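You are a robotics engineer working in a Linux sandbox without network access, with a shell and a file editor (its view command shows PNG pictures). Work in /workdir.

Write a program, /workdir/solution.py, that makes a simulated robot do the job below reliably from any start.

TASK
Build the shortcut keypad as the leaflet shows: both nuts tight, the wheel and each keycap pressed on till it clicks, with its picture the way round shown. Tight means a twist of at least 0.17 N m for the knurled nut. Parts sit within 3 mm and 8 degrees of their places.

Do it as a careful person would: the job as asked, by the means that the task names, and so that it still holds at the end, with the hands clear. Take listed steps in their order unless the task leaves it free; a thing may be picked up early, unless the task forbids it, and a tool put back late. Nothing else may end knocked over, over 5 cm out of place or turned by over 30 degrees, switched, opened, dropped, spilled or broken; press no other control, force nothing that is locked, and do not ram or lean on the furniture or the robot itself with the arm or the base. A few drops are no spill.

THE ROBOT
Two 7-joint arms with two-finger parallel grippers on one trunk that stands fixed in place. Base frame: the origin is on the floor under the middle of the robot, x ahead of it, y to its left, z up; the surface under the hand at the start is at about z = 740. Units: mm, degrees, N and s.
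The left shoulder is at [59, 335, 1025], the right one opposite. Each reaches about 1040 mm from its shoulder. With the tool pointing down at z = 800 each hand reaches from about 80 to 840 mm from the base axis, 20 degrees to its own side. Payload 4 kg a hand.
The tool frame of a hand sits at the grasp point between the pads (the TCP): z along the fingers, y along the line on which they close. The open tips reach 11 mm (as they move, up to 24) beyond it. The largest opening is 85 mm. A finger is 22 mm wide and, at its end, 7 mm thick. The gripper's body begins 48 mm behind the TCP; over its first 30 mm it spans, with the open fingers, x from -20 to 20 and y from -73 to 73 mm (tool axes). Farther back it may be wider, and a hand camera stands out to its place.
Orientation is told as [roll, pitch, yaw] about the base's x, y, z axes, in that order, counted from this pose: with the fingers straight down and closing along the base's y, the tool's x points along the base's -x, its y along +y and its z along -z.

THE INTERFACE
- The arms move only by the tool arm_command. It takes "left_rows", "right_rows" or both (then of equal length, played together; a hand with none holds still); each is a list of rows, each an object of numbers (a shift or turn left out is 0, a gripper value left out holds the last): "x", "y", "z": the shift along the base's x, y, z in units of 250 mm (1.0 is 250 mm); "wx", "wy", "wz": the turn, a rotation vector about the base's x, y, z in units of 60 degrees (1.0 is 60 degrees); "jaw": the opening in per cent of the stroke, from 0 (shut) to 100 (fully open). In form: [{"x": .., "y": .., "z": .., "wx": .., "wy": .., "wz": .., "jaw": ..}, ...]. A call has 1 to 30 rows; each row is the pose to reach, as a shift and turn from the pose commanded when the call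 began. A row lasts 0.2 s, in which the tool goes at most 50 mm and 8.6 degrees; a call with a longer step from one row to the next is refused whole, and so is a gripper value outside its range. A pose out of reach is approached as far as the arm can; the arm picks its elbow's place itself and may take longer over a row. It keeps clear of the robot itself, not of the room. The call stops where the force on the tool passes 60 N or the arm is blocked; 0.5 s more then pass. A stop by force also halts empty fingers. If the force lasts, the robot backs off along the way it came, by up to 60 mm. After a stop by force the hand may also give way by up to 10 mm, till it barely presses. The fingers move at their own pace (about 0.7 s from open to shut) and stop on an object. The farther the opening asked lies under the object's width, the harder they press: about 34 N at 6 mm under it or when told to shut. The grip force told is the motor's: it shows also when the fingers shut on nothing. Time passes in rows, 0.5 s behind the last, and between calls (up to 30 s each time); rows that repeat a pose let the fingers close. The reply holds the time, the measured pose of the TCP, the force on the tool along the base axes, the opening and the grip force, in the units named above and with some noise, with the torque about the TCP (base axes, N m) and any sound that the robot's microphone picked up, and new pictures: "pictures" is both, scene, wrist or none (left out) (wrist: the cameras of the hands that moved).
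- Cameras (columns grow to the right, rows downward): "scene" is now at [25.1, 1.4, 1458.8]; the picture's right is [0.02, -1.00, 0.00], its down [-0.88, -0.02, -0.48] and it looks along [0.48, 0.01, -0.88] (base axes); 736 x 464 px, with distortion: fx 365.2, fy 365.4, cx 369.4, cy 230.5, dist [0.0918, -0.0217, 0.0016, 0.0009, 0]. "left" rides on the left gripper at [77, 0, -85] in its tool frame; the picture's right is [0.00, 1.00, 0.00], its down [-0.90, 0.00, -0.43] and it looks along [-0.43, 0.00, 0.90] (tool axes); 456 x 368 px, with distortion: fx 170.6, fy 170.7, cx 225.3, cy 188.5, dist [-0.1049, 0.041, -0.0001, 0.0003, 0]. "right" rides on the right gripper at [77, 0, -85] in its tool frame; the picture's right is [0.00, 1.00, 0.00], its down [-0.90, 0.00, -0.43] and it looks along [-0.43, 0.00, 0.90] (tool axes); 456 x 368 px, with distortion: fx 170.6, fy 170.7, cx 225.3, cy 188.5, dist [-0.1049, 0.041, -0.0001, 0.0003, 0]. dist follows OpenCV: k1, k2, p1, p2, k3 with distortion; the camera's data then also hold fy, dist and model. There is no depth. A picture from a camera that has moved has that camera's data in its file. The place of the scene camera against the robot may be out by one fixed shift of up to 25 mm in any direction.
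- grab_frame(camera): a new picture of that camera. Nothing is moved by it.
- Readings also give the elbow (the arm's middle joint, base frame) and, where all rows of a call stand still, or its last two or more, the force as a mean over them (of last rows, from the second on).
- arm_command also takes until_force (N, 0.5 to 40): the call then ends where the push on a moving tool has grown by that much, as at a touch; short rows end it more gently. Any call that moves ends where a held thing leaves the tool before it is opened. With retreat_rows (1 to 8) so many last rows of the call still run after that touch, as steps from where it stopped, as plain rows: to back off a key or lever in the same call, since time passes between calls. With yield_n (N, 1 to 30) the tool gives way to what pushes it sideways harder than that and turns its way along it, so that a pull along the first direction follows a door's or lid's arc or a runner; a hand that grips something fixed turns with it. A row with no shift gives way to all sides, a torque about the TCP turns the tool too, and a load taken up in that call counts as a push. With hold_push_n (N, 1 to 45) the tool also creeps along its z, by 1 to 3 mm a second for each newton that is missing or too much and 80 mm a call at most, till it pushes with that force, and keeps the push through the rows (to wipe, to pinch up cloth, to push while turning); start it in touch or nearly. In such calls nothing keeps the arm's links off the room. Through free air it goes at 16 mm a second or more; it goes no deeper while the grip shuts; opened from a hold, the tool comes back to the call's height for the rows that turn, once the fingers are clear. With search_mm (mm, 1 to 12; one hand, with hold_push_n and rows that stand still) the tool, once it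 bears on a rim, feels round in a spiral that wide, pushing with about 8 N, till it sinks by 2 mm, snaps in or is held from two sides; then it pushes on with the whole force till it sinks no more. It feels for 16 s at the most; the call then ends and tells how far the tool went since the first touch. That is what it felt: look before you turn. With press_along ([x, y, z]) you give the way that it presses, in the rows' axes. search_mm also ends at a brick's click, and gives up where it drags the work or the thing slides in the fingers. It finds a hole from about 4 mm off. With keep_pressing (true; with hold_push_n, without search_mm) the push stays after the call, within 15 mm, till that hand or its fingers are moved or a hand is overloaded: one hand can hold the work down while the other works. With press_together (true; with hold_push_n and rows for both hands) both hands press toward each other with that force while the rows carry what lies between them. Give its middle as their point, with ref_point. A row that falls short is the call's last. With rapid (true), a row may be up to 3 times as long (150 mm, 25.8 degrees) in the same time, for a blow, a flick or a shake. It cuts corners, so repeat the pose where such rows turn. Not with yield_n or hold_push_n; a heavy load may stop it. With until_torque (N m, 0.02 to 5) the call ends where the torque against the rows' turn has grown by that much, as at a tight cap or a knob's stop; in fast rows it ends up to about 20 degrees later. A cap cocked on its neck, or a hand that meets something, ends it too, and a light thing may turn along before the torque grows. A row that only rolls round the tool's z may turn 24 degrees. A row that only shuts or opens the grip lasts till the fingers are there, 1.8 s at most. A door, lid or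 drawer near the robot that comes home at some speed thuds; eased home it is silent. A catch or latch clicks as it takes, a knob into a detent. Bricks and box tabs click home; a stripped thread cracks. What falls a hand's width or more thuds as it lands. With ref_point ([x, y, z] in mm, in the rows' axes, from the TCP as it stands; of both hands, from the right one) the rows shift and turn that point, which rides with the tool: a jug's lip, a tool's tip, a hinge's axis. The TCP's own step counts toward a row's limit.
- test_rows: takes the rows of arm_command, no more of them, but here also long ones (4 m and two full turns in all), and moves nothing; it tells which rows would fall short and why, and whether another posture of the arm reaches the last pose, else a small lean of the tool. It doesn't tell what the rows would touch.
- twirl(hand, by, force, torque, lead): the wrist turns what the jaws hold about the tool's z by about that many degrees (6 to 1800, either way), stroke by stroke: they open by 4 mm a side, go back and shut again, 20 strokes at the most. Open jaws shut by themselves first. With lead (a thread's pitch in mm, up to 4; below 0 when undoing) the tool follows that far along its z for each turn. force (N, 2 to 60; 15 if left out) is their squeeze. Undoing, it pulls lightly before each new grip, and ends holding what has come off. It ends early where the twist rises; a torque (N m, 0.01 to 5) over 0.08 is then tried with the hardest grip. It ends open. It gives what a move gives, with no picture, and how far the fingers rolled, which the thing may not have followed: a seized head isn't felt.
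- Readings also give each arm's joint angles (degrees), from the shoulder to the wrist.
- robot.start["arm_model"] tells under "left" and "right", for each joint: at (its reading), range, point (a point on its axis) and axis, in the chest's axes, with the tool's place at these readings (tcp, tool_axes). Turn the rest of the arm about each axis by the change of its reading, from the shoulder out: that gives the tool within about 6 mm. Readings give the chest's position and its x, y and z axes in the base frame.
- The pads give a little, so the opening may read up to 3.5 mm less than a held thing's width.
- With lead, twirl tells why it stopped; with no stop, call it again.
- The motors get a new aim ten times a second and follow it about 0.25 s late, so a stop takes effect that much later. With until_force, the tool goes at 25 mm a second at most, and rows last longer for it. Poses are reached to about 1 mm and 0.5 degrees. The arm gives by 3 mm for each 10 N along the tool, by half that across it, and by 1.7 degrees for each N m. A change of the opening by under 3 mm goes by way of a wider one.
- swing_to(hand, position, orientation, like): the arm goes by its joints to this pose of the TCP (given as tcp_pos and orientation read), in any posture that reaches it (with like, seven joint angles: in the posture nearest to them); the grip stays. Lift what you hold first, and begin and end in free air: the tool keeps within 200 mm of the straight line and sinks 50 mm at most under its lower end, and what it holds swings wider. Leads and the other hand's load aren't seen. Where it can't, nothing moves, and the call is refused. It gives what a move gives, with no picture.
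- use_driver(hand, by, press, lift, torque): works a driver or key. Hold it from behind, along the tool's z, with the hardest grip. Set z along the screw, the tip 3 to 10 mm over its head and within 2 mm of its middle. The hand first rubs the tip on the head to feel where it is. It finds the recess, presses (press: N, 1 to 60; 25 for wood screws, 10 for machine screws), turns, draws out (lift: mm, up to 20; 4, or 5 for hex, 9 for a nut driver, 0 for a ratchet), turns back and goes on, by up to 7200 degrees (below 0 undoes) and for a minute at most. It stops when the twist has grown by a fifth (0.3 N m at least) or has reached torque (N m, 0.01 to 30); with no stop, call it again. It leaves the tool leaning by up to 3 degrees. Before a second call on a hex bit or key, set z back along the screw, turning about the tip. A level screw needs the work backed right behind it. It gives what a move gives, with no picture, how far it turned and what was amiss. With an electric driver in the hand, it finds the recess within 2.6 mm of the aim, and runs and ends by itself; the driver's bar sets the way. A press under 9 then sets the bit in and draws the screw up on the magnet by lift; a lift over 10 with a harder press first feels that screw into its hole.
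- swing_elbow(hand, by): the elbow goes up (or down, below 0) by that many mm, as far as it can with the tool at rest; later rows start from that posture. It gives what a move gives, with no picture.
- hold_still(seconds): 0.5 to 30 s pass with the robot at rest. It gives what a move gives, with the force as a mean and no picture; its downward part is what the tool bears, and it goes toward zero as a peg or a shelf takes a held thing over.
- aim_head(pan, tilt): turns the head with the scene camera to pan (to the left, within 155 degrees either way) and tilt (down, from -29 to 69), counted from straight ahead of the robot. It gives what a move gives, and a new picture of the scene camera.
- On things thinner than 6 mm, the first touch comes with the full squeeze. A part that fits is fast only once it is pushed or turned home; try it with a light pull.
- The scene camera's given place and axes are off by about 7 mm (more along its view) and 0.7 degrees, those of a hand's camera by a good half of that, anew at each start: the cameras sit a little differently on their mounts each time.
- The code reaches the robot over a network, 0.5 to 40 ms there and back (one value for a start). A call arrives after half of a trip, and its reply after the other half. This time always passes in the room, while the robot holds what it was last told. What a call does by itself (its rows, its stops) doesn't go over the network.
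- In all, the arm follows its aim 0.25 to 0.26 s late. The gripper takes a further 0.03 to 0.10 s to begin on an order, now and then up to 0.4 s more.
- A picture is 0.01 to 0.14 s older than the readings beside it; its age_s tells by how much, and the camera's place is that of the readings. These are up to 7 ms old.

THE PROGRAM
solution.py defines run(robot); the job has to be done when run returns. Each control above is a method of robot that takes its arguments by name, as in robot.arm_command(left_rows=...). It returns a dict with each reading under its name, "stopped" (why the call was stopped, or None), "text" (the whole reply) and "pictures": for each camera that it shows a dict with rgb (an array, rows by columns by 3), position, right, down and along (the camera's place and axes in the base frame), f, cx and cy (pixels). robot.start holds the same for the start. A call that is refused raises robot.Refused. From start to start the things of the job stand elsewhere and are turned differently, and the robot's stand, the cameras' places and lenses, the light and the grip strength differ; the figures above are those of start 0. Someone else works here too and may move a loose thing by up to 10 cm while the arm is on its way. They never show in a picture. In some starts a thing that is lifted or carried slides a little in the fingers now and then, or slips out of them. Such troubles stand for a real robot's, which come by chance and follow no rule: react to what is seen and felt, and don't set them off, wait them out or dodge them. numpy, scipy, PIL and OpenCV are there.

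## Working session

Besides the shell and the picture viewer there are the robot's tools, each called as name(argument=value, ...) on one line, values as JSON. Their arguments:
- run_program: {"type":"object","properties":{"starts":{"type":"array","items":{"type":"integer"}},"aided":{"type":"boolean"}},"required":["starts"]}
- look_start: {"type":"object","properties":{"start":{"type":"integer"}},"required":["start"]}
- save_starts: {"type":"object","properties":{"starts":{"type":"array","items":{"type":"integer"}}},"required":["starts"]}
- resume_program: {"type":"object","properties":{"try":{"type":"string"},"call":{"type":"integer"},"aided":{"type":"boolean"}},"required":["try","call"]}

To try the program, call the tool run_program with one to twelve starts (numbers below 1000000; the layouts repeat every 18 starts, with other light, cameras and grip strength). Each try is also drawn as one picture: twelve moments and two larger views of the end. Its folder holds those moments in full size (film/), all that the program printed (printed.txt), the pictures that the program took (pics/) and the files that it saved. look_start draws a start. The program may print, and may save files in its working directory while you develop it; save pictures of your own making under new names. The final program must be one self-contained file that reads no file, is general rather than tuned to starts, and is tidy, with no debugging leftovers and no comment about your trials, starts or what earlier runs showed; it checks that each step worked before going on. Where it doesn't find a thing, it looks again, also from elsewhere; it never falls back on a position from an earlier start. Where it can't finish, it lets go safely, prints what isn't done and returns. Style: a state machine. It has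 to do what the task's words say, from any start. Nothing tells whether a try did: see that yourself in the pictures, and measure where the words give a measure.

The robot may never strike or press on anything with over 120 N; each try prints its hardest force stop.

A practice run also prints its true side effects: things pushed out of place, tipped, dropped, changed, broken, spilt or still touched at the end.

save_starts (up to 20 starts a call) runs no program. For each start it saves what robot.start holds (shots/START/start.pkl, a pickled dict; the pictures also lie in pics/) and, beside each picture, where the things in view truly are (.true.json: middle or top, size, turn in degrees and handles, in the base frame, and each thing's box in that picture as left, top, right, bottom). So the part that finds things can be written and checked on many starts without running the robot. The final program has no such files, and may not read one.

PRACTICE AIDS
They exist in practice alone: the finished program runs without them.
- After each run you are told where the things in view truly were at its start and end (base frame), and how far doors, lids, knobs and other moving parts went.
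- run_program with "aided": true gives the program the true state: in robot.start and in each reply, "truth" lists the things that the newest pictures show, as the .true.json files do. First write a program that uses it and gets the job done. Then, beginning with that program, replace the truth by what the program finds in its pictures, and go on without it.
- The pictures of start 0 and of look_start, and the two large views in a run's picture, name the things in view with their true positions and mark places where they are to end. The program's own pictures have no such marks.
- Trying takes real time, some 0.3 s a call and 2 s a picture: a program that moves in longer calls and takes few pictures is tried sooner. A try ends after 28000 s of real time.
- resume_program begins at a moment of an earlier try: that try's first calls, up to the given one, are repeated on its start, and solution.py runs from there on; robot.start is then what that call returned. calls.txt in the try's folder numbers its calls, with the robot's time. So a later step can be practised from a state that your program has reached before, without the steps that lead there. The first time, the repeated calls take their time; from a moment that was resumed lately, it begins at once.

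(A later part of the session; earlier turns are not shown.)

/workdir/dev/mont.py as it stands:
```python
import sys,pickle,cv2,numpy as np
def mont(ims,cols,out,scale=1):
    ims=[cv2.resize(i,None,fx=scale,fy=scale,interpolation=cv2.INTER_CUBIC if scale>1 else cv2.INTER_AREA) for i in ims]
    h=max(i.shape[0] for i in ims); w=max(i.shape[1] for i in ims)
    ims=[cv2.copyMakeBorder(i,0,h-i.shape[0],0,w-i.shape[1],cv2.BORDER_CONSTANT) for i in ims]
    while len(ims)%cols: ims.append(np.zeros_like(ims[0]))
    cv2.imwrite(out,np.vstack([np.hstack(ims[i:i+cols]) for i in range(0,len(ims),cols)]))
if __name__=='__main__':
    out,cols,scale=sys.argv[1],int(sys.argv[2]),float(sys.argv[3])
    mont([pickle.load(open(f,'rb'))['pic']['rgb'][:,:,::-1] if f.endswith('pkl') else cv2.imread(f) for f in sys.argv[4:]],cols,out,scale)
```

run_program(starts=[0], aided=true)

```text
start 0: the program ran to its end; ended at 113 s after 102 calls; force stops 0; side effects: none; picture: runs/005_start0/film.png
truly, at the start (base frame, mm): keypad case middle [500.0, -83.0, 761.0], turned -4.0 degrees; flat battery middle [496.0, 166.0, 746.0], turned 110.0 degrees; switch board middle [566.0, 137.0, 751.0], turned -89.0 degrees; key plate middle [669.0, 203.0, 744.0], turned 92.0 degrees; knurled nut middle [474.0, 60.0, 748.0], turned -157.0 degrees; knurled nut middle [508.0, -169.0, 748.0], turned -50.0 degrees; red keycap middle [606.0, -236.0, 746.0], turned 51.0 degrees; green keycap middle [359.0, -98.0, 746.0], turned -152.0 degrees; yellow keycap middle [351.0, -209.0, 746.0], turned -79.0 degrees; blue keycap middle [651.0, 5.0, 746.0], turned -149.0 degrees; white keycap middle [423.0, 63.0, 746.0], turned 81.0 degrees; black keycap middle [543.0, -9.0,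 746.0], turned -55.0 degrees; orange keycap middle [432.0, -239.0, 746.0], turned 169.0 degrees; purple keycap middle [396.0, -298.0, 746.0], turned -163.0 degrees; keypad wheel middle [369.0, 81.0, 748.0], turned 106.0 degrees; keypad leaflet middle [841.0, -25.0, 873.0], turned -89.0 degrees
truly, at the end (base frame, mm): keypad case middle [500.0, -83.0, 761.0], turned -4.0 degrees; flat battery middle [496.0, 166.0, 746.0], turned 110.0 degrees; switch board middle [566.0, 137.0, 751.0], turned -89.0 degrees; key plate middle [669.0, 203.0, 744.0], turned 92.0 degrees; knurled nut middle [474.0, 60.0, 748.0], turned -157.0 degrees; knurled nut middle [508.0, -169.0, 748.0], turned -50.0 degrees; red keycap middle [606.0, -236.0, 746.0], turned 51.0 degrees; green keycap middle [359.0, -98.0, 746.0], turned -152.0 degrees; yellow keycap middle [351.0, -209.0, 746.0], turned -79.0 degrees; blue keycap middle [651.0, 5.0, 746.0], turned -149.0 degrees; white keycap middle [423.0, 63.0, 746.0], turned 81.0 degrees; black keycap middle [543.0, -9.0, 746.0], turned -55.0 degrees; orange keycap middle [432.0, -239.0, 746.0], turned 169.0 degrees; purple keycap middle [396.0, -298.0, 746.0], turned -163.0 degrees; keypad wheel middle [369.0, 81.0, 748.0], turned 106.0 degrees; putty eraser middle [498.0, -610.0, 749.0], turned -98.0 degrees
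7  0.9  0.3]
  corr [ 0.3 -0.4 -0.4]
  corr [ 0.2 -0.3 -0.4]
down [-0.3 -1.  -0.4] 35.1
down [ 0.3 -0.5 -0.4] 36.2
down [ 0.4 -0.3 -0.5] 37.3
down [ 0.  -0.2 -1.6] 38.5
case0 [-11.8  -7.1  -2.7] [0.0, -0.3, -0.2] [4.4, 51.3, -40.8, 87.8, 38.5, 55.4, 122.8]
case1 [-11.1   -7.04  -3.  ] [0.1, -0.3, 59.9] [2.6, 56.8, -53.9, 87.5, 49.8, 61.6, 171.3]
case2 [11.   -7.34 -3.  ] [0.3, -0.3, 82.7] [-1.3, 93.5, -109.7, 89.8, 93.5, 109.3, 175.4]
case3 [29.6 24.7 -2.7] [0.2, -0.1, 82.7] [-1.3, 93.4, -109.6, 89.8, 93.5, 109.4, 175.3]
case4 [11.1  56.74 -2.6 ] [0.2, -0.2, 82.7] [-1.3, 93.4, -109.6, 89.8, 93.5, 109.4, 175.3]
case5 [-13.82  61.14  -2.7 ] [0.2, -0.2, 82.7] [-1.3, 93.4, -109.6, 89.8, 93.5, 109.4, 175.3]
case6 [-13.2   61.61  -2.2 ] [-7.7, 23.7, 71.2] [16.8, 81.2, -84.0, 68.6, 81.9, 112.4, 168.5]
case7 [-14.1  61.5  -2.7] [0.3, -0.2, -17.0] [1.9, 65.5, -79.1, 98.9, 67.1, 76.3, 67.2]
case8 [-14.89  63.3   -2.5 ] [-7.8, 23.6, -19.0] [8.3, 81.7, -80.2, 48.1, 56.5, 102.1, 105.2]
case9 [-14.9   61.09  -2.3 ] [-7.7, 23.6, -109.0] [-11.2, 61.9, -64.4, 100.3, 54.5, 38.9, 2.4]
case10 [-14.4  62.1  -3.8] [0.3, -0.1, -107.4] [17.6, 61.4, -53.6, 75.0, 50.1, 67.9, -2.4]
case11 [-14.01  61.2   -2.7 ] [-8.0, 23.6, 160.8] [46.9, 36.7, -3.6, 114.1, 60.5, 23.9, -122.1]
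board0 [-0.8 -2.4 -0.9] [0.1, 0.1, 0.0] [-0.3, 59.6, -41.8, 72.9, 40.5, 62.3, 134.2]
board1 [ 0.  -0.6 -0.3] [0.0, -0.1, 60.0] [0.7, 52.1, -28.3, 82.0, 28.0, 53.0, 83.3]
board2 [-0.4  0.2  0.1] [0.2, 0.0, 120.2] [9.3, 44.7, -13.0, 92.8, 13.0, 44.1, 31.8]
board3 [ 0.2 -1.1 -0.3] [0.2, 0.2, -180.0] [24.9, 42.9, 3.4, 95.1, -3.6, 41.8, -19.7]
board4 [ 0.4 -1.  -0.4] [-0.1, -0.1, -120.0] [37.2, 47.7, 19.8, 86.6, -19.5, 49.2, -70.5]
board5 [-0.66 -1.51 -0.2 ] [0.0, -0.1, -80.0] [41.0, 52.3, 30.0, 79.7, -28.7, 55.5, -104.4]
board6 [ 0.51  0.1  -0.2 ] [0.0, -25.0, 180.0] [18.5, 57.5, 0.6, 67.5, -8.2, 79.0, -14.8]
board7 [0.2  0.19 0.  ] [0.1, -25.0, 90.0] [28.4, 56.3, -7.4, 71.2, 28.7, 70.1, 42.7]
board8 [-0.08 -0.6   0.6 ] [0.0, -29.9, -0.1] [23.1, 46.5, -9.7, 101.0, 76.1, 21.2, 81.9]
board9 [-0.48  1.3   0.6 ] [-0.1, -29.9, -0.1] [14.9, 46.5, -9.5, 101.0, 76.8, 17.0, 88.3]
plate0 [-0.3  0.3 -0.1] [0.0, 0.3, -0.2] [-4.1, 67.0, -43.3, 53.9, 41.5, 72.1, 148.7]
plate1 [-0.2  0.   0.2] [0.1, 0.1, 89.9] [-4.9, 58.1, -25.0, 65.7, 24.1, 61.1, 68.9]
plate2 [-1.12 -0.4   0.1 ] [0.0, 0.2, 150.0] [2.7, 48.6, -11.3, 83.2, 11.1, 49.1, 12.4]
plate3 [-0.    0.23 -0.4 ] [0.1, 0.0, -100.1] [24.6, 57.4, 17.3, 63.1, -16.6, 61.6, -86.9]
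```

```bash
cd /workdir && d=$(ls -d runs/* | tail -1) && head -60 $d/printed.txt && python3 dev/mont.py tmp/a.png 3 1.45 $d/{leaf0,leaf1,leaf2,case6,case8,case9,case11,board8,board9}.pkl
```

```text
err [ 0.3 -0.8 -0.1]
hold [ 0.3 -0.7 -0.2] [0.0, -0.1, 0.0]
hold [ 0.3 -0.7 -0.2] [0.0, -0.1, 0.0]
hold [ 0.3 -0.7 -0.2] [0.0, -0.1, 0.0]
hold [ 0.3 -0.7 -0.2] [0.0, -0.1, 0.0]
zero [0.2 0.3 0. ] [0.0, -0.1, 0.0]
zero [ 0.2  0.2 -0.2] [0.0, -0.1, 0.0]
zero [ 0.2  0.2 -0.1] [0.0, -0.1, 0.0]
step 0.3 [-0.1  0.2 -0.1] [0.0, -0.1, 0.0]
step 0.3 [-0.4  0.2 -0.1] [0.0, -0.1, 0.0]
step 0.3 [ 0.3  0.3 -0.2] [0.0, -0.1, 0.0]
step 1 [0.4 0.3 0.1] [0.0, -0.1, 0.0]
step 1 [0.4 0.4 0. ] [0.0, -0.1, 0.0]
step 1 [0.5 0.5 0.9] [0.0, -0.1, 0.0]
step 3 [ 0.1 -0.7  0. ] [0.0, -0.1, 0.0]
step 3 [0.2 0.1 0.8] [0.0, -0.1, 0.0]
step 3 [-0.6  0.2  0.5] [0.0, -0.1, 0.0]
step 10 [-0.5  0.5 -0.4] [0.0, -0.1, 0.0]
step 10 [-0.9 -0.7 -1.8] [0.0, 0.0, 0.0]
step 10 [ 0.5 -0.1 -0.8] [0.0, -0.1, 0.0]
step 30 [ 1.3  0.2 -0.7] [0.1, 0.1, 0.0]
step 30 [ 1.1 -0.8  0. ] [0.0, 0.0, 0.0]
step 30 [ 1.2 -0.6  1.2] [0.1, 0.1, 0.0]
goal [-2.2 -0.4 -0.5]
  corr [-0.3  0.9  0.7]
  corr [ 1.  -0.6  0.1]
  corr [1.2 0.5 0.2]
goal [-0.3 -0.2  0.1]
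  corr [0.2 0.3 0.1]
  corr [ 0.1 -0.7 -0.1]
  corr [0.5 0.4 0.2]
goal [-0.1 -1.2  1. ]
  corr [-0.7  0.9  0.3]
  corr [ 0.3 -0.4 -0.4]
  corr [ 0.2 -0.3 -0.4]
down [-0.3 -1.  -0.4] 35.1
down [ 0.3 -0.5 -0.4] 36.2
down [ 0.4 -0.3 -0.5] 37.3
down [ 0.  -0.2 -1.6] 38.5
case0 [-11.8  -7.1  -2.7] [0.0, -0.3, -0.2] [4.4, 51.3, -40.8, 87.8, 38.5, 55.4, 122.8]
case1 [-11.1   -7.04  -3.  ] [0.1, -0.3, 59.9] [2.6, 56.8, -53.9, 87.5, 49.8, 61.6, 171.3]
case2 [11.   -7.34 -3.  ] [0.3, -0.3, 82.7] [-1.3, 93.5, -109.7, 89.8, 93.5, 109.3, 175.4]
case3 [29.6 24.7 -2.7] [0.2, -0.1, 82.7] [-1.3, 93.4, -109.6, 89.8, 93.5, 109.4, 175.3]
case4 [11.1  56.74 -2.6 ] [0.2, -0.2, 82.7] [-1.3, 93.4, -109.6, 89.8, 93.5, 109.4, 175.3]
case5 [-13.82  61.14  -2.7 ] [0.2, -0.2, 82.7] [-1.3, 93.4, -109.6, 89.8, 93.5, 109.4, 175.3]
case6 [-13.2   61.61  -2.2 ] [-7.7, 23.7, 71.2] [16.8, 81.2, -84.0, 68.6, 81.9, 112.4, 168.5]
case7 [-14.1  61.5  -2.7] [0.3, -0.2, -17.0] [1.9, 65.5, -79.1, 98.9, 67.1, 76.3, 67.2]
case8 [-14.89  63.3   -2.5 ] [-7.8, 23.6, -19.0] [8.3, 81.7, -80.2, 48.1, 56.5, 102.1, 105.2]
case9 [-14.9   61.09  -2.3 ] [-7.7, 23.6, -109.0] [-11.2, 61.9, -64.4, 100.3, 54.5, 38.9, 2.4]
case10 [-14.4  62.1  -3.8] [0.3, -0.1, -107.4] [17.6, 61.4, -53.6, 75.0, 50.1, 67.9, -2.4]
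case11 [-14.01  61.2   -2.7 ] [-8.0, 23.6, 160.8] [46.9, 36.7, -3.6, 114.1, 60.5, 23.9, -122.1]
board0 [-0.8 -2.4 -0.9] [0.1, 0.1, 0.0] [-0.3, 59.6, -41.8, 72.9, 40.5, 62.3, 134.2]
board1 [ 0.  -0.6 -0.3] [0.0, -0.1, 60.0] [0.7, 52.1, -28.3, 82.0, 28.0, 53.0, 83.3]
board2 [-0.4  0.2  0.1] [0.2, 0.0, 120.2] [9.3, 44.7, -13.0, 92.8, 13.0, 44.1, 31.8]
board3 [ 0.2 -1.1 -0.3] [0.2, 0.2, -180.0] [24.9, 42.9, 3.4, 95.1, -3.6, 41.8, -19.7]
board4 [ 0.4 -1.  -0.4] [-0.1, -0.1, -120.0] [37.2, 47.7, 19.8, 86.6, -19.5, 49.2, -70.5]
board5 [-0.66 -1.51 -0.2 ] [0.0, -0.1, -80.0] [41.0, 52.3, 30.0, 79.7, -28.7, 55.5, -104.4]
board6 [ 0.51  0.1  -0.2 ] [0.0, -25.0, 180.0] [18.5, 57.5, 0.6, 67.5, -8.2, 79.0, -14.8]
board7 [0.2  0.19 0.  ] [0.1, -25.0, 90.0] [28.4, 56.3, -7.4, 71.2, 28.7, 70.1, 42.7]
board8 [-0.08 -0.6   0.6 ] [0.0, -29.9, -0.1] [23.1, 46.5, -9.7, 101.0, 76.1, 21.2, 81.9]
```

View /workdir/tmp/a.png

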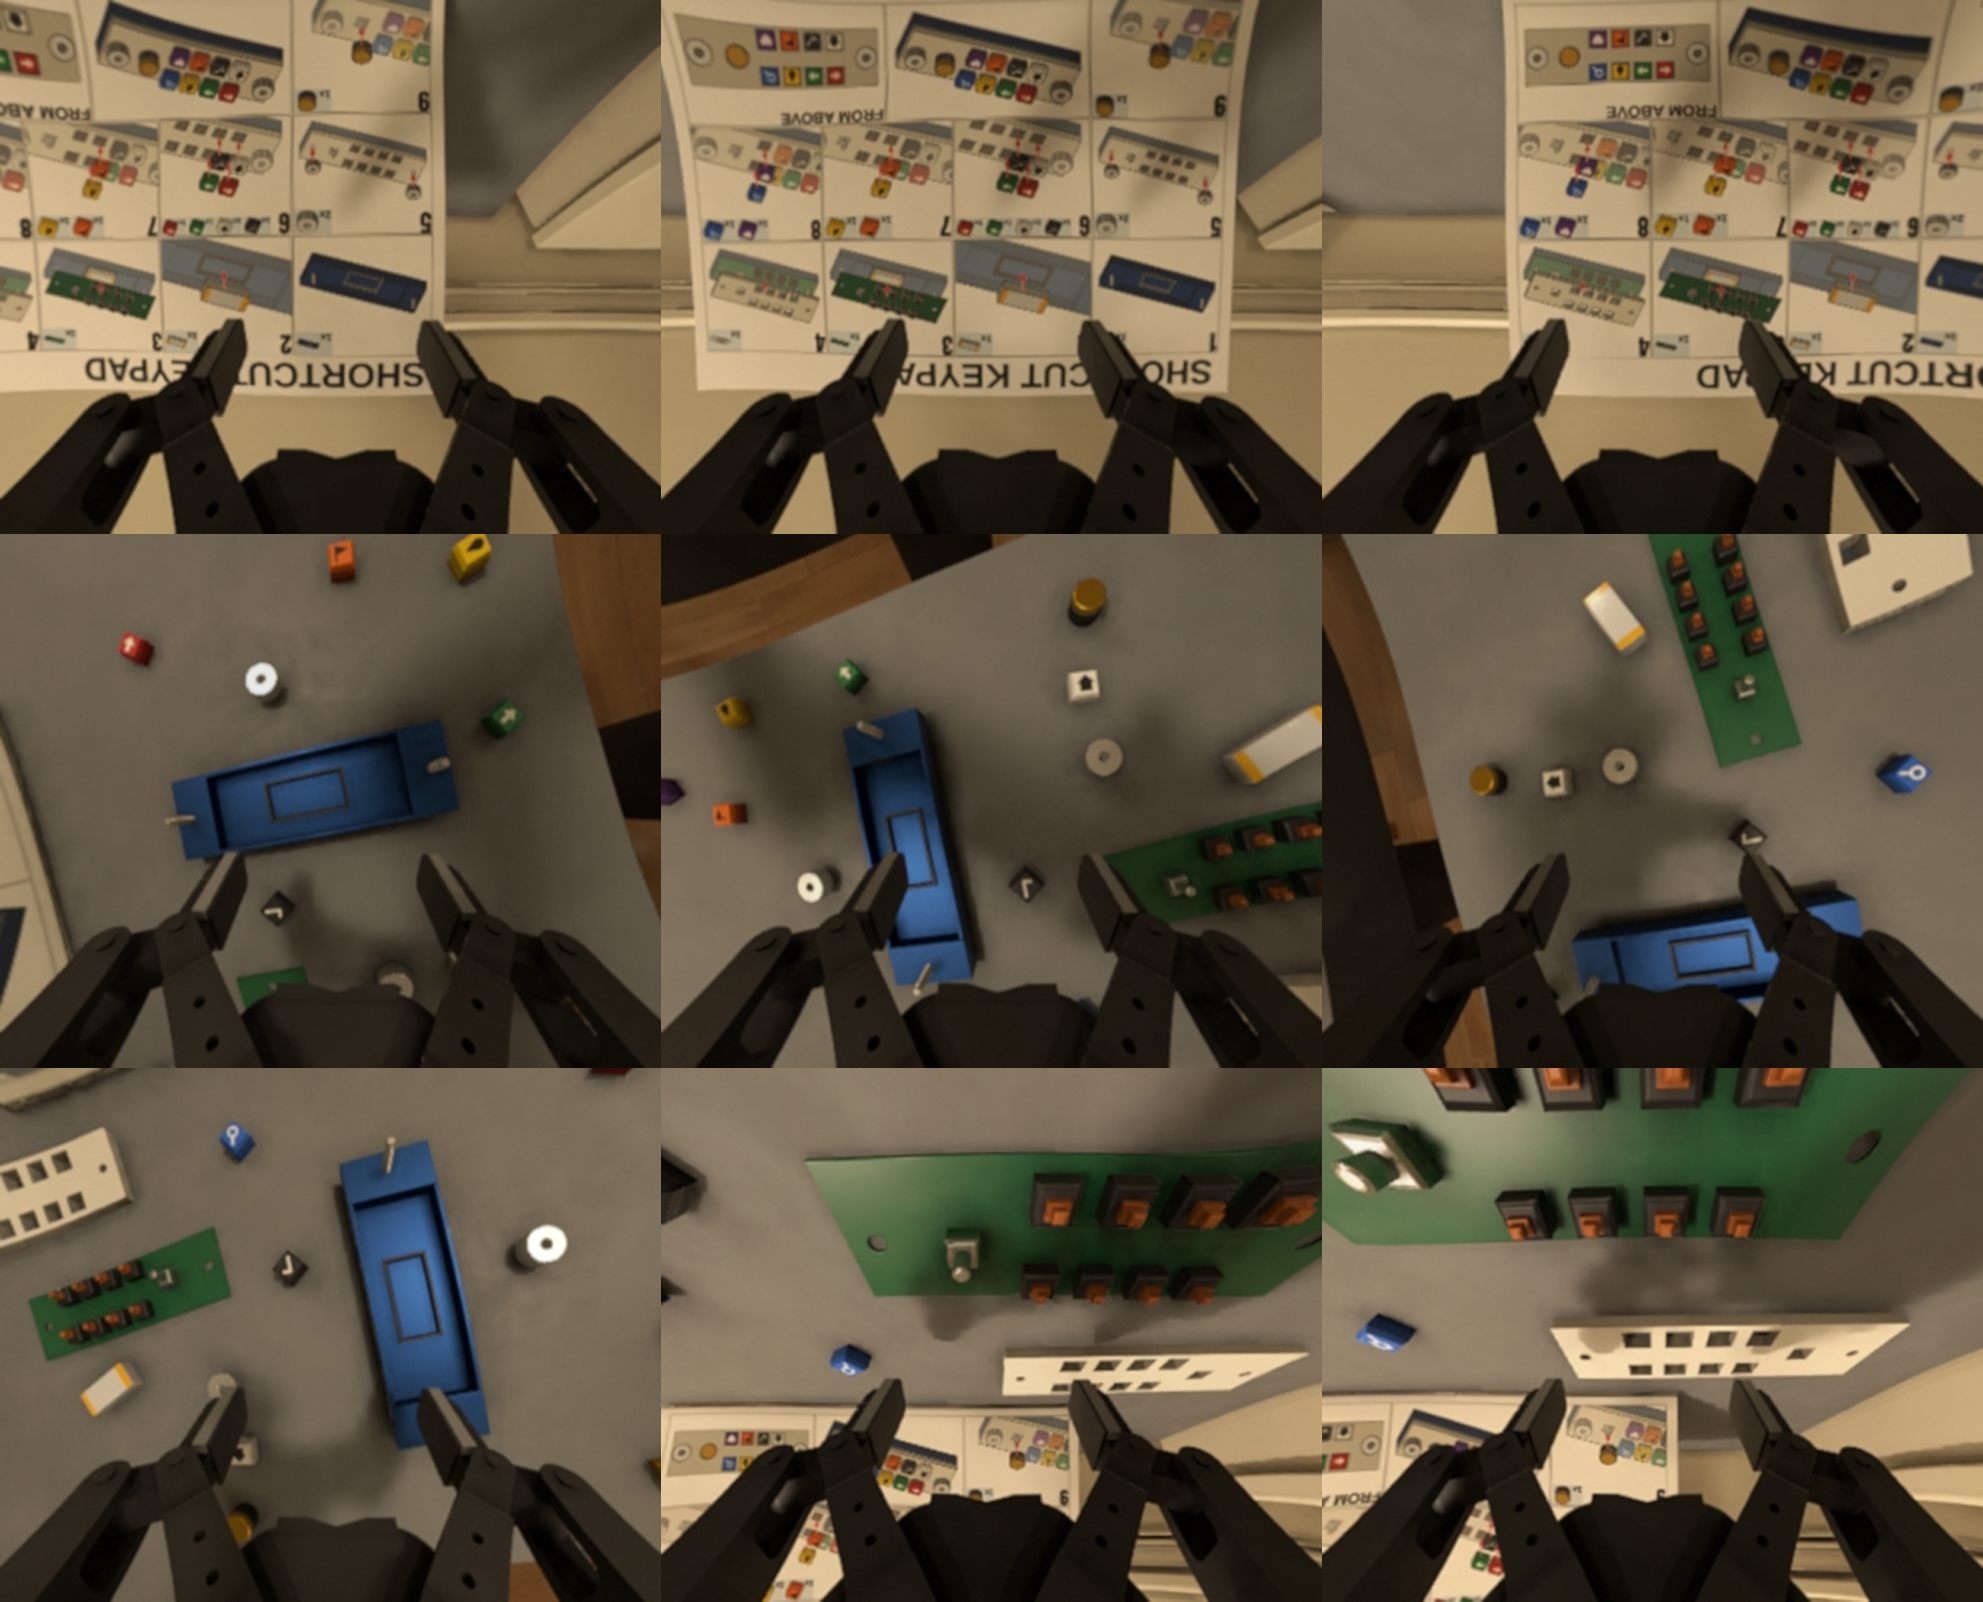

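```bash
cd /workdir && cat > dev/geo.py <<'EOF'
import numpy as np,cv2,pickle
from scipy.spatial.transform import Rotation as Rot
def rz(a): return Rot.from_euler('z',a,degrees=True).as_matrix()
def T(p=(0,0,0),R=np.eye(3)):
    M=np.eye(4); M[:3,:3]=R; M[:3,3]=p; return M
def ap(M,P): return P@M[:3,:3].T+M[:3,3]
def tw(v): return T(v[:3],Rot.from_rotvec(v[3:6],degrees=True).as_matrix())
class View:
    def __init__(s,pic):
        s.rgb=pic['rgb'].astype(np.float32); s.pic=pic
        u,_,v=np.linalg.svd(np.c_[pic['right'],pic['down'],pic['along']])
        s.told=T(pic['position'],u@v); s.pose=s.told
    def proj(s,P,pose=None):
        c=s.pic; Q=ap(np.linalg.inv(s.pose if pose is None else pose),P)
        z=np.maximum(Q[...,2],1e-3);x=Q[...,0]/z;y=Q[...,1]/z
        k1,k2,p1,p2,k3=c['dist']; r=np.minimum(x*x+y*y,9); g=1+r*(k1+r*(k2+r*k3))
        return np.stack([c['f']*(x*g+2*p1*x*y+p2*(r+2*x*x))+c['cx'],c['fy']*(y*g+p1*(r+2*y*y)+2*p2*x*y)+c['cy']],-1)
    def ortho(s,M,z,hx,hy,res):
        X,Y=np.meshgrid(np.arange(-hx,hx+1e-6,res),np.arange(hy,-hy-1e-6,-res))
        uv=s.proj(ap(M,np.stack([X,Y,X*0+z],-1))).astype(np.float32)
        return cv2.remap(s.rgb,uv[...,0],uv[...,1],cv2.INTER_CUBIC)
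def load(f): return View(pickle.load(open(f,'rb'))['pic'])
def grid(im,hx,hy,res,step=10):
    im=np.clip(im[:,:,::-1],0,255).astype(np.uint8).copy()
    for x in range(-int(hx//step)*step,int(hx)+1,step):
        u=int(round((x+hx)/res)); cv2.line(im,(u,0),(u,8),(0,255,255)); cv2.putText(im,str(x),(u-10,20),0,.35,(0,255,255))
        for y in range(-int(hy//step)*step,int(hy)+1,step):
            v=int(round((hy-y)/res)); cv2.circle(im,(u,v),1,(0,0,255),-1)
    return im
EOF
cat > dev/t.py <<'EOF'
from geo import *
from mont import mont
d='../runs/005_start0/'
ims=[]
for n,p,yaw,z in [('plate0',(669,203),92,8),('board0',(566,137),-89,2),('case0',(500,-83),-4,20),('case6',(500,-83),-4,20)]:
    ims.append(grid(load(d+n+'.pkl').ortho(T([*p,740],rz(yaw)),z,110,38,1/6),110,38,1/6))
mont(ims,1,'../tmp/a.png')
EOF
cd dev && python3 t.py
```

```text
(no output)
```

View /workdir/tmp/a.png

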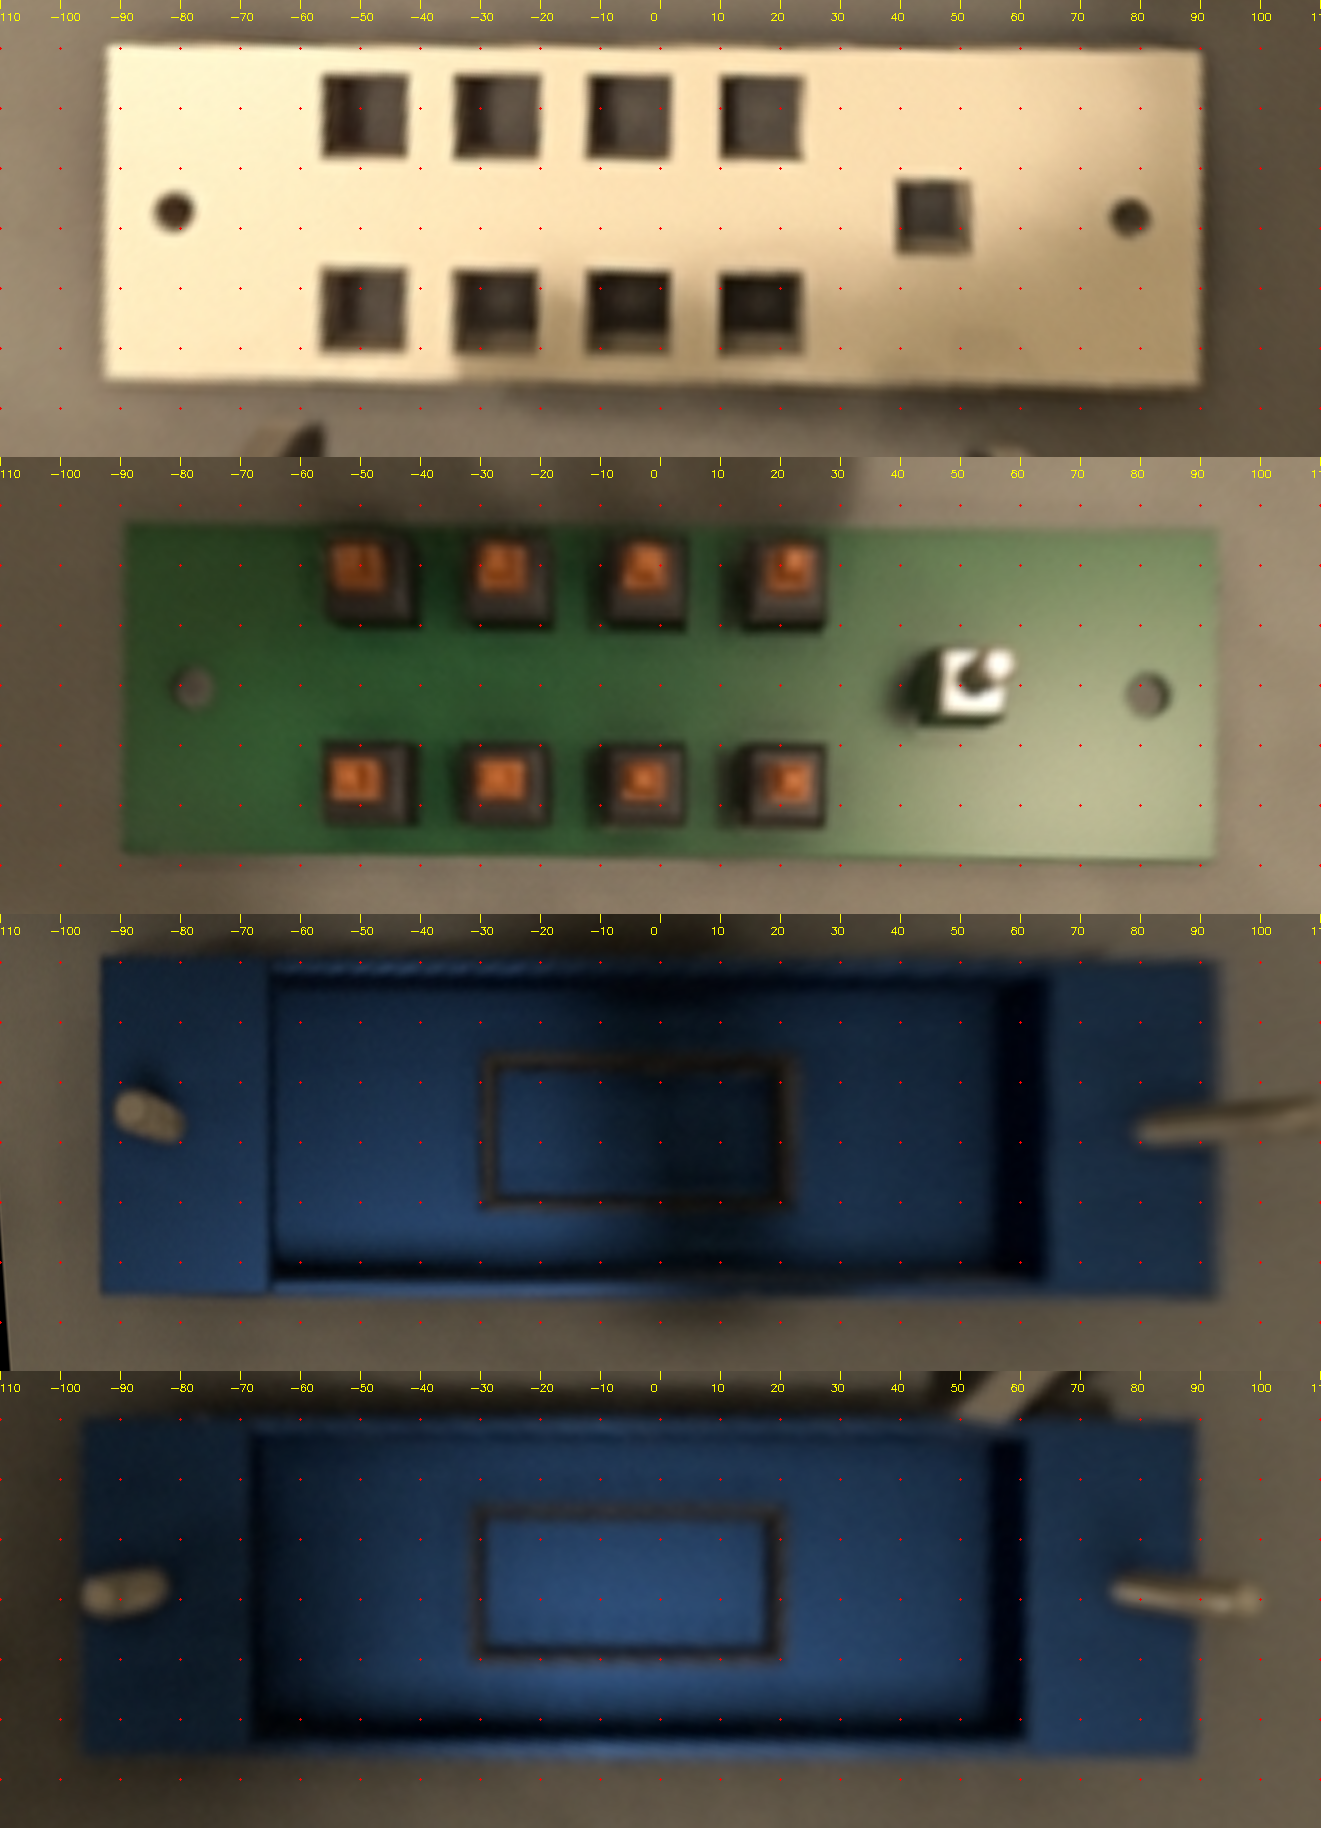

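```bash
cd /workdir/dev && cat > edge.py <<'EOF'
from geo import *
from scipy.optimize import least_squares
from scipy.spatial import cKDTree
def rect(cx,cy,lx,ly,z,nx,ny):
    a=(np.arange(nx)+.5)/nx-.5; b=(np.arange(ny)+.5)/ny-.5
    P=[];D=[]
    for s in (-1,1):
        P+= [[cx+t*(lx-2),cy+s*ly/2,z] for t in a]+[[cx+s*lx/2,cy+t*(ly-2),z] for t in b]
        D+= [[1,0,0]]*nx+[[0,1,0]]*ny
    return np.array(P,float),np.array(D,float)
def circ(cx,cy,d,z,n):
    a=np.arange(n)*2*np.pi/n
    return np.c_[cx+d/2*np.cos(a),cy+d/2*np.sin(a),a*0+z],np.c_[-np.sin(a),np.cos(a),a*0]
def join(rims): return np.vstack([r[0] for r in rims]),np.vstack([r[1] for r in rims]),np.concatenate([[i]*len(r[0]) for i,r in enumerate(rims)])
def box(cx,cy,lx,ly,z0,z1): return [[cx-lx/2,cy-ly/2,z0],[cx+lx/2,cy+ly/2,z1]]
def hidden(P,eye,boxes):
    B=np.array(boxes,float); d=eye-P; d[np.abs(d)<1e-9]=1e-9
    a=(B[None,:,0]+.02-P[:,None])/d[:,None]; b=(B[None,:,1]-.02-P[:,None])/d[:,None]
    lo=np.minimum(a,b).max(-1); hi=np.maximum(a,b).min(-1)
    return ((hi>np.maximum(lo,0))&(lo<1)).any(1)
MOUNT=T([77,0,-85],Rot.from_euler('xyz',[-25.45,0,90],degrees=True).as_matrix())
FING=[box(0,s*50,30,22,-40,15) for s in(-1,1)]+[box(0,s*55,46,50,-70,-20) for s in(-1,1)]+[box(0,0,50,150,-80,-45)]
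def measure(v,M,model,reach):
    (P,D,ids),boxes=model
    W=ap(M,P); uv=v.proj(W); t=v.proj(ap(M,P+.1*D))-uv; t/=np.linalg.norm(t,axis=1)[:,None]+1e-12; n=np.c_[-t[:,1],t[:,0]]
    eye=v.pose[:3,3]; h,w=v.rgb.shape[:2]
    tool=np.linalg.inv(v.told@np.linalg.inv(MOUNT))
    ok=(uv>6).all(1)&(uv[:,0]<w-7)&(uv[:,1]<h-7)&~hidden(P,ap(np.linalg.inv(M),eye),boxes)&~hidden(ap(tool,W),ap(tool,eye),FING)
    i=np.flatnonzero(ok)
    if len(i)==0: return i,uv[i],n[i],np.zeros(0)
    uv,t,n=uv[i],t[i],n[i]
    pr=cKDTree(uv).query_pairs(3.0,output_type='ndarray'); amb=np.zeros(len(i),bool)
    pr=pr[(ids[i][pr[:,0]]!=ids[i][pr[:,1]])&(np.abs((t[pr[:,0]]*t[pr[:,1]]).sum(1))>.8)]; amb[pr.ravel()]=True
    s=np.arange(-reach-1,reach+1.01,.25)
    prof=0
    for o in(-.8,0,.8):
        q=(uv[:,None]+s[None,:,None]*n[:,None]+o*t[:,None]).astype(np.float32)
        prof=prof+cv2.remap(v.rgb,q[...,0],q[...,1],cv2.INTER_CUBIC)/3
    from scipy.ndimage import gaussian_filter1d as gf
    g=np.linalg.norm(gf(prof,2.4,axis=1,order=1,mode='nearest'),axis=2)*4
    pk=(g[:,1:-1]>=g[:,:-2])&(g[:,1:-1]>g[:,2:])&(np.abs(s[1:-1])<=reach)
    sc=pk*g[:,1:-1]*np.exp(-.5*(s[1:-1]/reach)**2); k=sc.argmax(1)+1; r=np.arange(len(i))
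    a,b,c=g[r,k-1],g[r,k],g[r,k+1]; off=s[k]+.25*np.clip(.5*(a-c)/np.minimum(a-2*b+c,-1e-6),-1,1)
    wt=(sc.max(1)>0)*b/(b+6)*np.where(amb,.3,1)
    return i,uv+off[:,None]*n,n,wt
def bundle(items,models,par,free,reaches,verbose=True):
    # items: (view,hand,obj)
    keys=list(free)
    def setp(x):
        k=0
        for n in keys:
            m=np.size(par[n]); par[n]=x[k:k+m].copy() if np.ndim(par[n]) else x[k]; k+=m
        for v,h,o in items:
            v.pose=v.told@tw(par[h])
            if not hasattr(v,'p0'): v.p0=dict(v.pic)
            q=par.get(h+'K',np.zeros(4)); v.pic=dict(v.p0,f=v.p0['f']+q[0],fy=v.p0['fy']+q[0],cx=v.p0['cx']+q[1],cy=v.p0['cy']+q[2],dist=v.p0['dist']+np.array([q[3]*.01,0,0,0,0]))
    pose=lambda o:T([par[o][0],par[o][1],740+par.get(o+'z',0)],rz(par[o][2]))
    x=np.concatenate([np.ravel(par[n]) for n in keys]).astype(float); x0=x.copy()
    for reach in reaches:
        setp(x); ms=[measure(v,pose(o),models[o](par),reach) for v,h,o in items]
        def res(x,sep=False):
            setp(x); P={o:ap(pose(o),models[o](par)[0][0]) for o in set(i[2] for i in items)}
            r=[((v.proj(P[o][m[0]])-m[1])*m[2]).sum(1)*m[3] for (v,h,o),m in zip(items,ms)]
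            return r if sep else np.concatenate(r+[(x-x0)*.003])
        x=least_squares(res,x,loss='cauchy',f_scale=max(.2,reach/8),max_nfev=8,diff_step=None).x
    r=res(x,True)
    if verbose:
        print('mad',np.round([np.median(np.abs(a)) for a in r],2),[len(a) for a in r])
        print({n:np.round(par[n],2).tolist() for n in keys})
    return pose
def draw(v,M,model,sc=4):
    i,q,n,w=measure(v,M,model,1.5); uv=v.proj(ap(M,model[0][0][i]))
    im=cv2.resize(v.rgb[:,:,::-1].astype(np.uint8),None,fx=sc,fy=sc,interpolation=cv2.INTER_CUBIC)
    for p in uv: cv2.circle(im,tuple(int(round(a)) for a in (p+.5)*sc-.5),1,(0,0,255),-1)
    lo=np.maximum((uv.min(0)-12)*sc,0).astype(int); hi=((uv.max(0)+12)*sc).astype(int)
    return im[lo[1]:hi[1],lo[0]:hi[0]]
EOF
cat > t.py <<'EOF'
from edge import *
from mont import mont
d='../runs/005_start0/';d0='../runs/004_start0/'
def plate(p):
    r=[rect(0,0,p['L'],p['W'],8,90,28),rect(0,0,190,58,0,90,28),rect(p['ex'],0,p['ew'],p['ew'],8,6,6)]+[circ(s*p['hx'],0,p['hd'],8,12) for s in(-1,1)]
    r+=[rect(p['k0']+i*p['kp'],s*p['ky'],p['kw'],p['kw'],8,7,7) for i in range(4) for s in(-1,1)]
    return join(r),[box(0,0,190,58,0,8)]
def board(p):
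    r=[rect(0,0,p['bL'],p['bW'],p['bt'],90,28)]+[circ(s*p['hx'],0,p['bhd'],p['bt'],12) for s in(-1,1)]
    b=[box(p['k0']+i*p['kp'],s*p['ky'],15,15,1,17) for i in range(4) for s in(-1,1)]
    return join(r),b
par=dict(left=np.array([0,-2,4.,0,0,0]),leftK=np.zeros(4),plate=np.array([669,203,92.]),board=np.array([566,137,-89.]),L=190,W=58,ex=49,ew=13,hx=83,hd=7,k0=-50,kp=23,ky=17,kw=15,bt=2,bhd=7,bL=190,bW=58,platez=0)
par['left']=np.array([0,2,-4.,0,0,0])
it=[(load(d+f'plate{i}.pkl'),'left','plate') for i in range(4)]+[(load(d0+f'plate_{i}.pkl'),'left','plate') for i in 'ab']+[(load(d+f'board{i}.pkl'),'left','plate') for i in (2,3,4,5,6,8,9)]
models=dict(plate=plate,board=board)
bundle(it,models,par,['left','plate'],[8,5,3,2,1.5])
g='L W ex ew hx hd k0 kp ky kw'.split()
bundle(it,models,par,['left','plate']+g,[1.5,1.5])
bundle(it,models,par,['left','plate','leftK','platez']+g,[1.5,1.5])
it+=[(load(d+f'board{i}.pkl'),'left','board') for i in range(10)]
bundle(it,models,par,['board'],[3,2])
pose=bundle(it,models,par,['board','bt','bhd','bL','bW'],[1.5,1.5])
pickle.dump(par,open('par.pkl','wb'))
mont([draw(it[k][0],pose(it[k][2]),models[it[k][2]](par),3) for k in (0,2,13,21)],2,'../tmp/a.png')
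EOF
time python3 t.py
```

```text
mad [0.19 0.12 0.14 0.19 0.18 0.21 0.12 0.23 0.13 0.17  nan 0.14 0.22] [583, 453, 483, 456, 598, 518, 537, 222, 228, 431, 0, 515, 561]
{'left': [0.71, 2.04, -5.25, 0.04, -0.01, -0.23], 'plate': [668.42, 202.06, 91.8]}
mad [0.12 0.12 0.13 0.11 0.15 0.17 0.09 0.18 0.1  0.11  nan 0.12 0.18] [583, 453, 483, 454, 598, 517, 537, 222, 229, 431, 0, 515, 561]
{'left': [0.68, 2.01, -5.36, 0.01, 0.01, -0.25], 'plate': [668.44, 202.15, 91.84], 'L': 190.41, 'W': 58.15, 'ex': 48.92, 'ew': 12.81, 'hx': 83.07, 'hd': 6.42, 'k0': -50.1, 'kp': 23.01, 'ky': 17.0, 'kw': 14.69}
mad [0.13 0.11 0.12 0.13 0.11 0.15 0.09 0.18 0.09 0.09  nan 0.14 0.16] [582, 453, 483, 454, 598, 517, 538, 222, 229, 431, 0, 513, 559]
{'left': [0.35, 2.12, -5.9, 0.09, -0.01, -0.22], 'plate': [668.46, 202.16, 91.85], 'leftK': [-0.01, -0.44, -0.44, 0.06], 'platez': 0.57, 'L': 190.47, 'W': 58.18, 'ex': 48.95, 'ew': 12.79, 'hx': 83.09, 'hd': 6.38, 'k0': -50.11, 'kp': 23.01, 'ky': 17.01, 'kw': 14.7}
mad [0.13 0.11 0.12 0.13 0.11 0.16 0.09 0.18 0.09 0.09  nan 0.14 0.16 0.24
 0.25 0.23 0.21 0.21 0.26 0.61 0.14 0.38 0.25] [582, 453, 483, 454, 598, 517, 538, 222, 229, 431, 0, 513, 559, 226, 199, 199, 226, 198, 228, 221, 227, 167, 85]
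{'board': [565.73, 135.88, -89.24]}
mad [0.13 0.11 0.12 0.13 0.11 0.15 0.09 0.18 0.09 0.09  nan 0.14 0.16 0.2
 0.22 0.15 0.25 0.16 0.22 0.38 0.11 0.21 0.25] [582, 453, 483, 454, 598, 517, 538, 222, 229, 431, 0, 513, 559, 226, 199, 198, 226, 196, 228, 222, 228, 167, 85]
{'board': [565.68, 135.98, -89.27], 'bt': 2.02, 'bhd': 7.68, 'bL': 190.69, 'bW': 58.23}
numpy/_core/fromnumeric.py:3860: RuntimeWarning: Mean of empty slice.
  return _methods._mean(a, axis=axis, dtype=dtype,
numpy/_core/_methods.py:144: RuntimeWarning: invalid value encountered in scalar divide
  ret = ret.dtype.type(ret / rcount)

real	0m3.776s
user	0m5.390s
sys	0m0.271s
```

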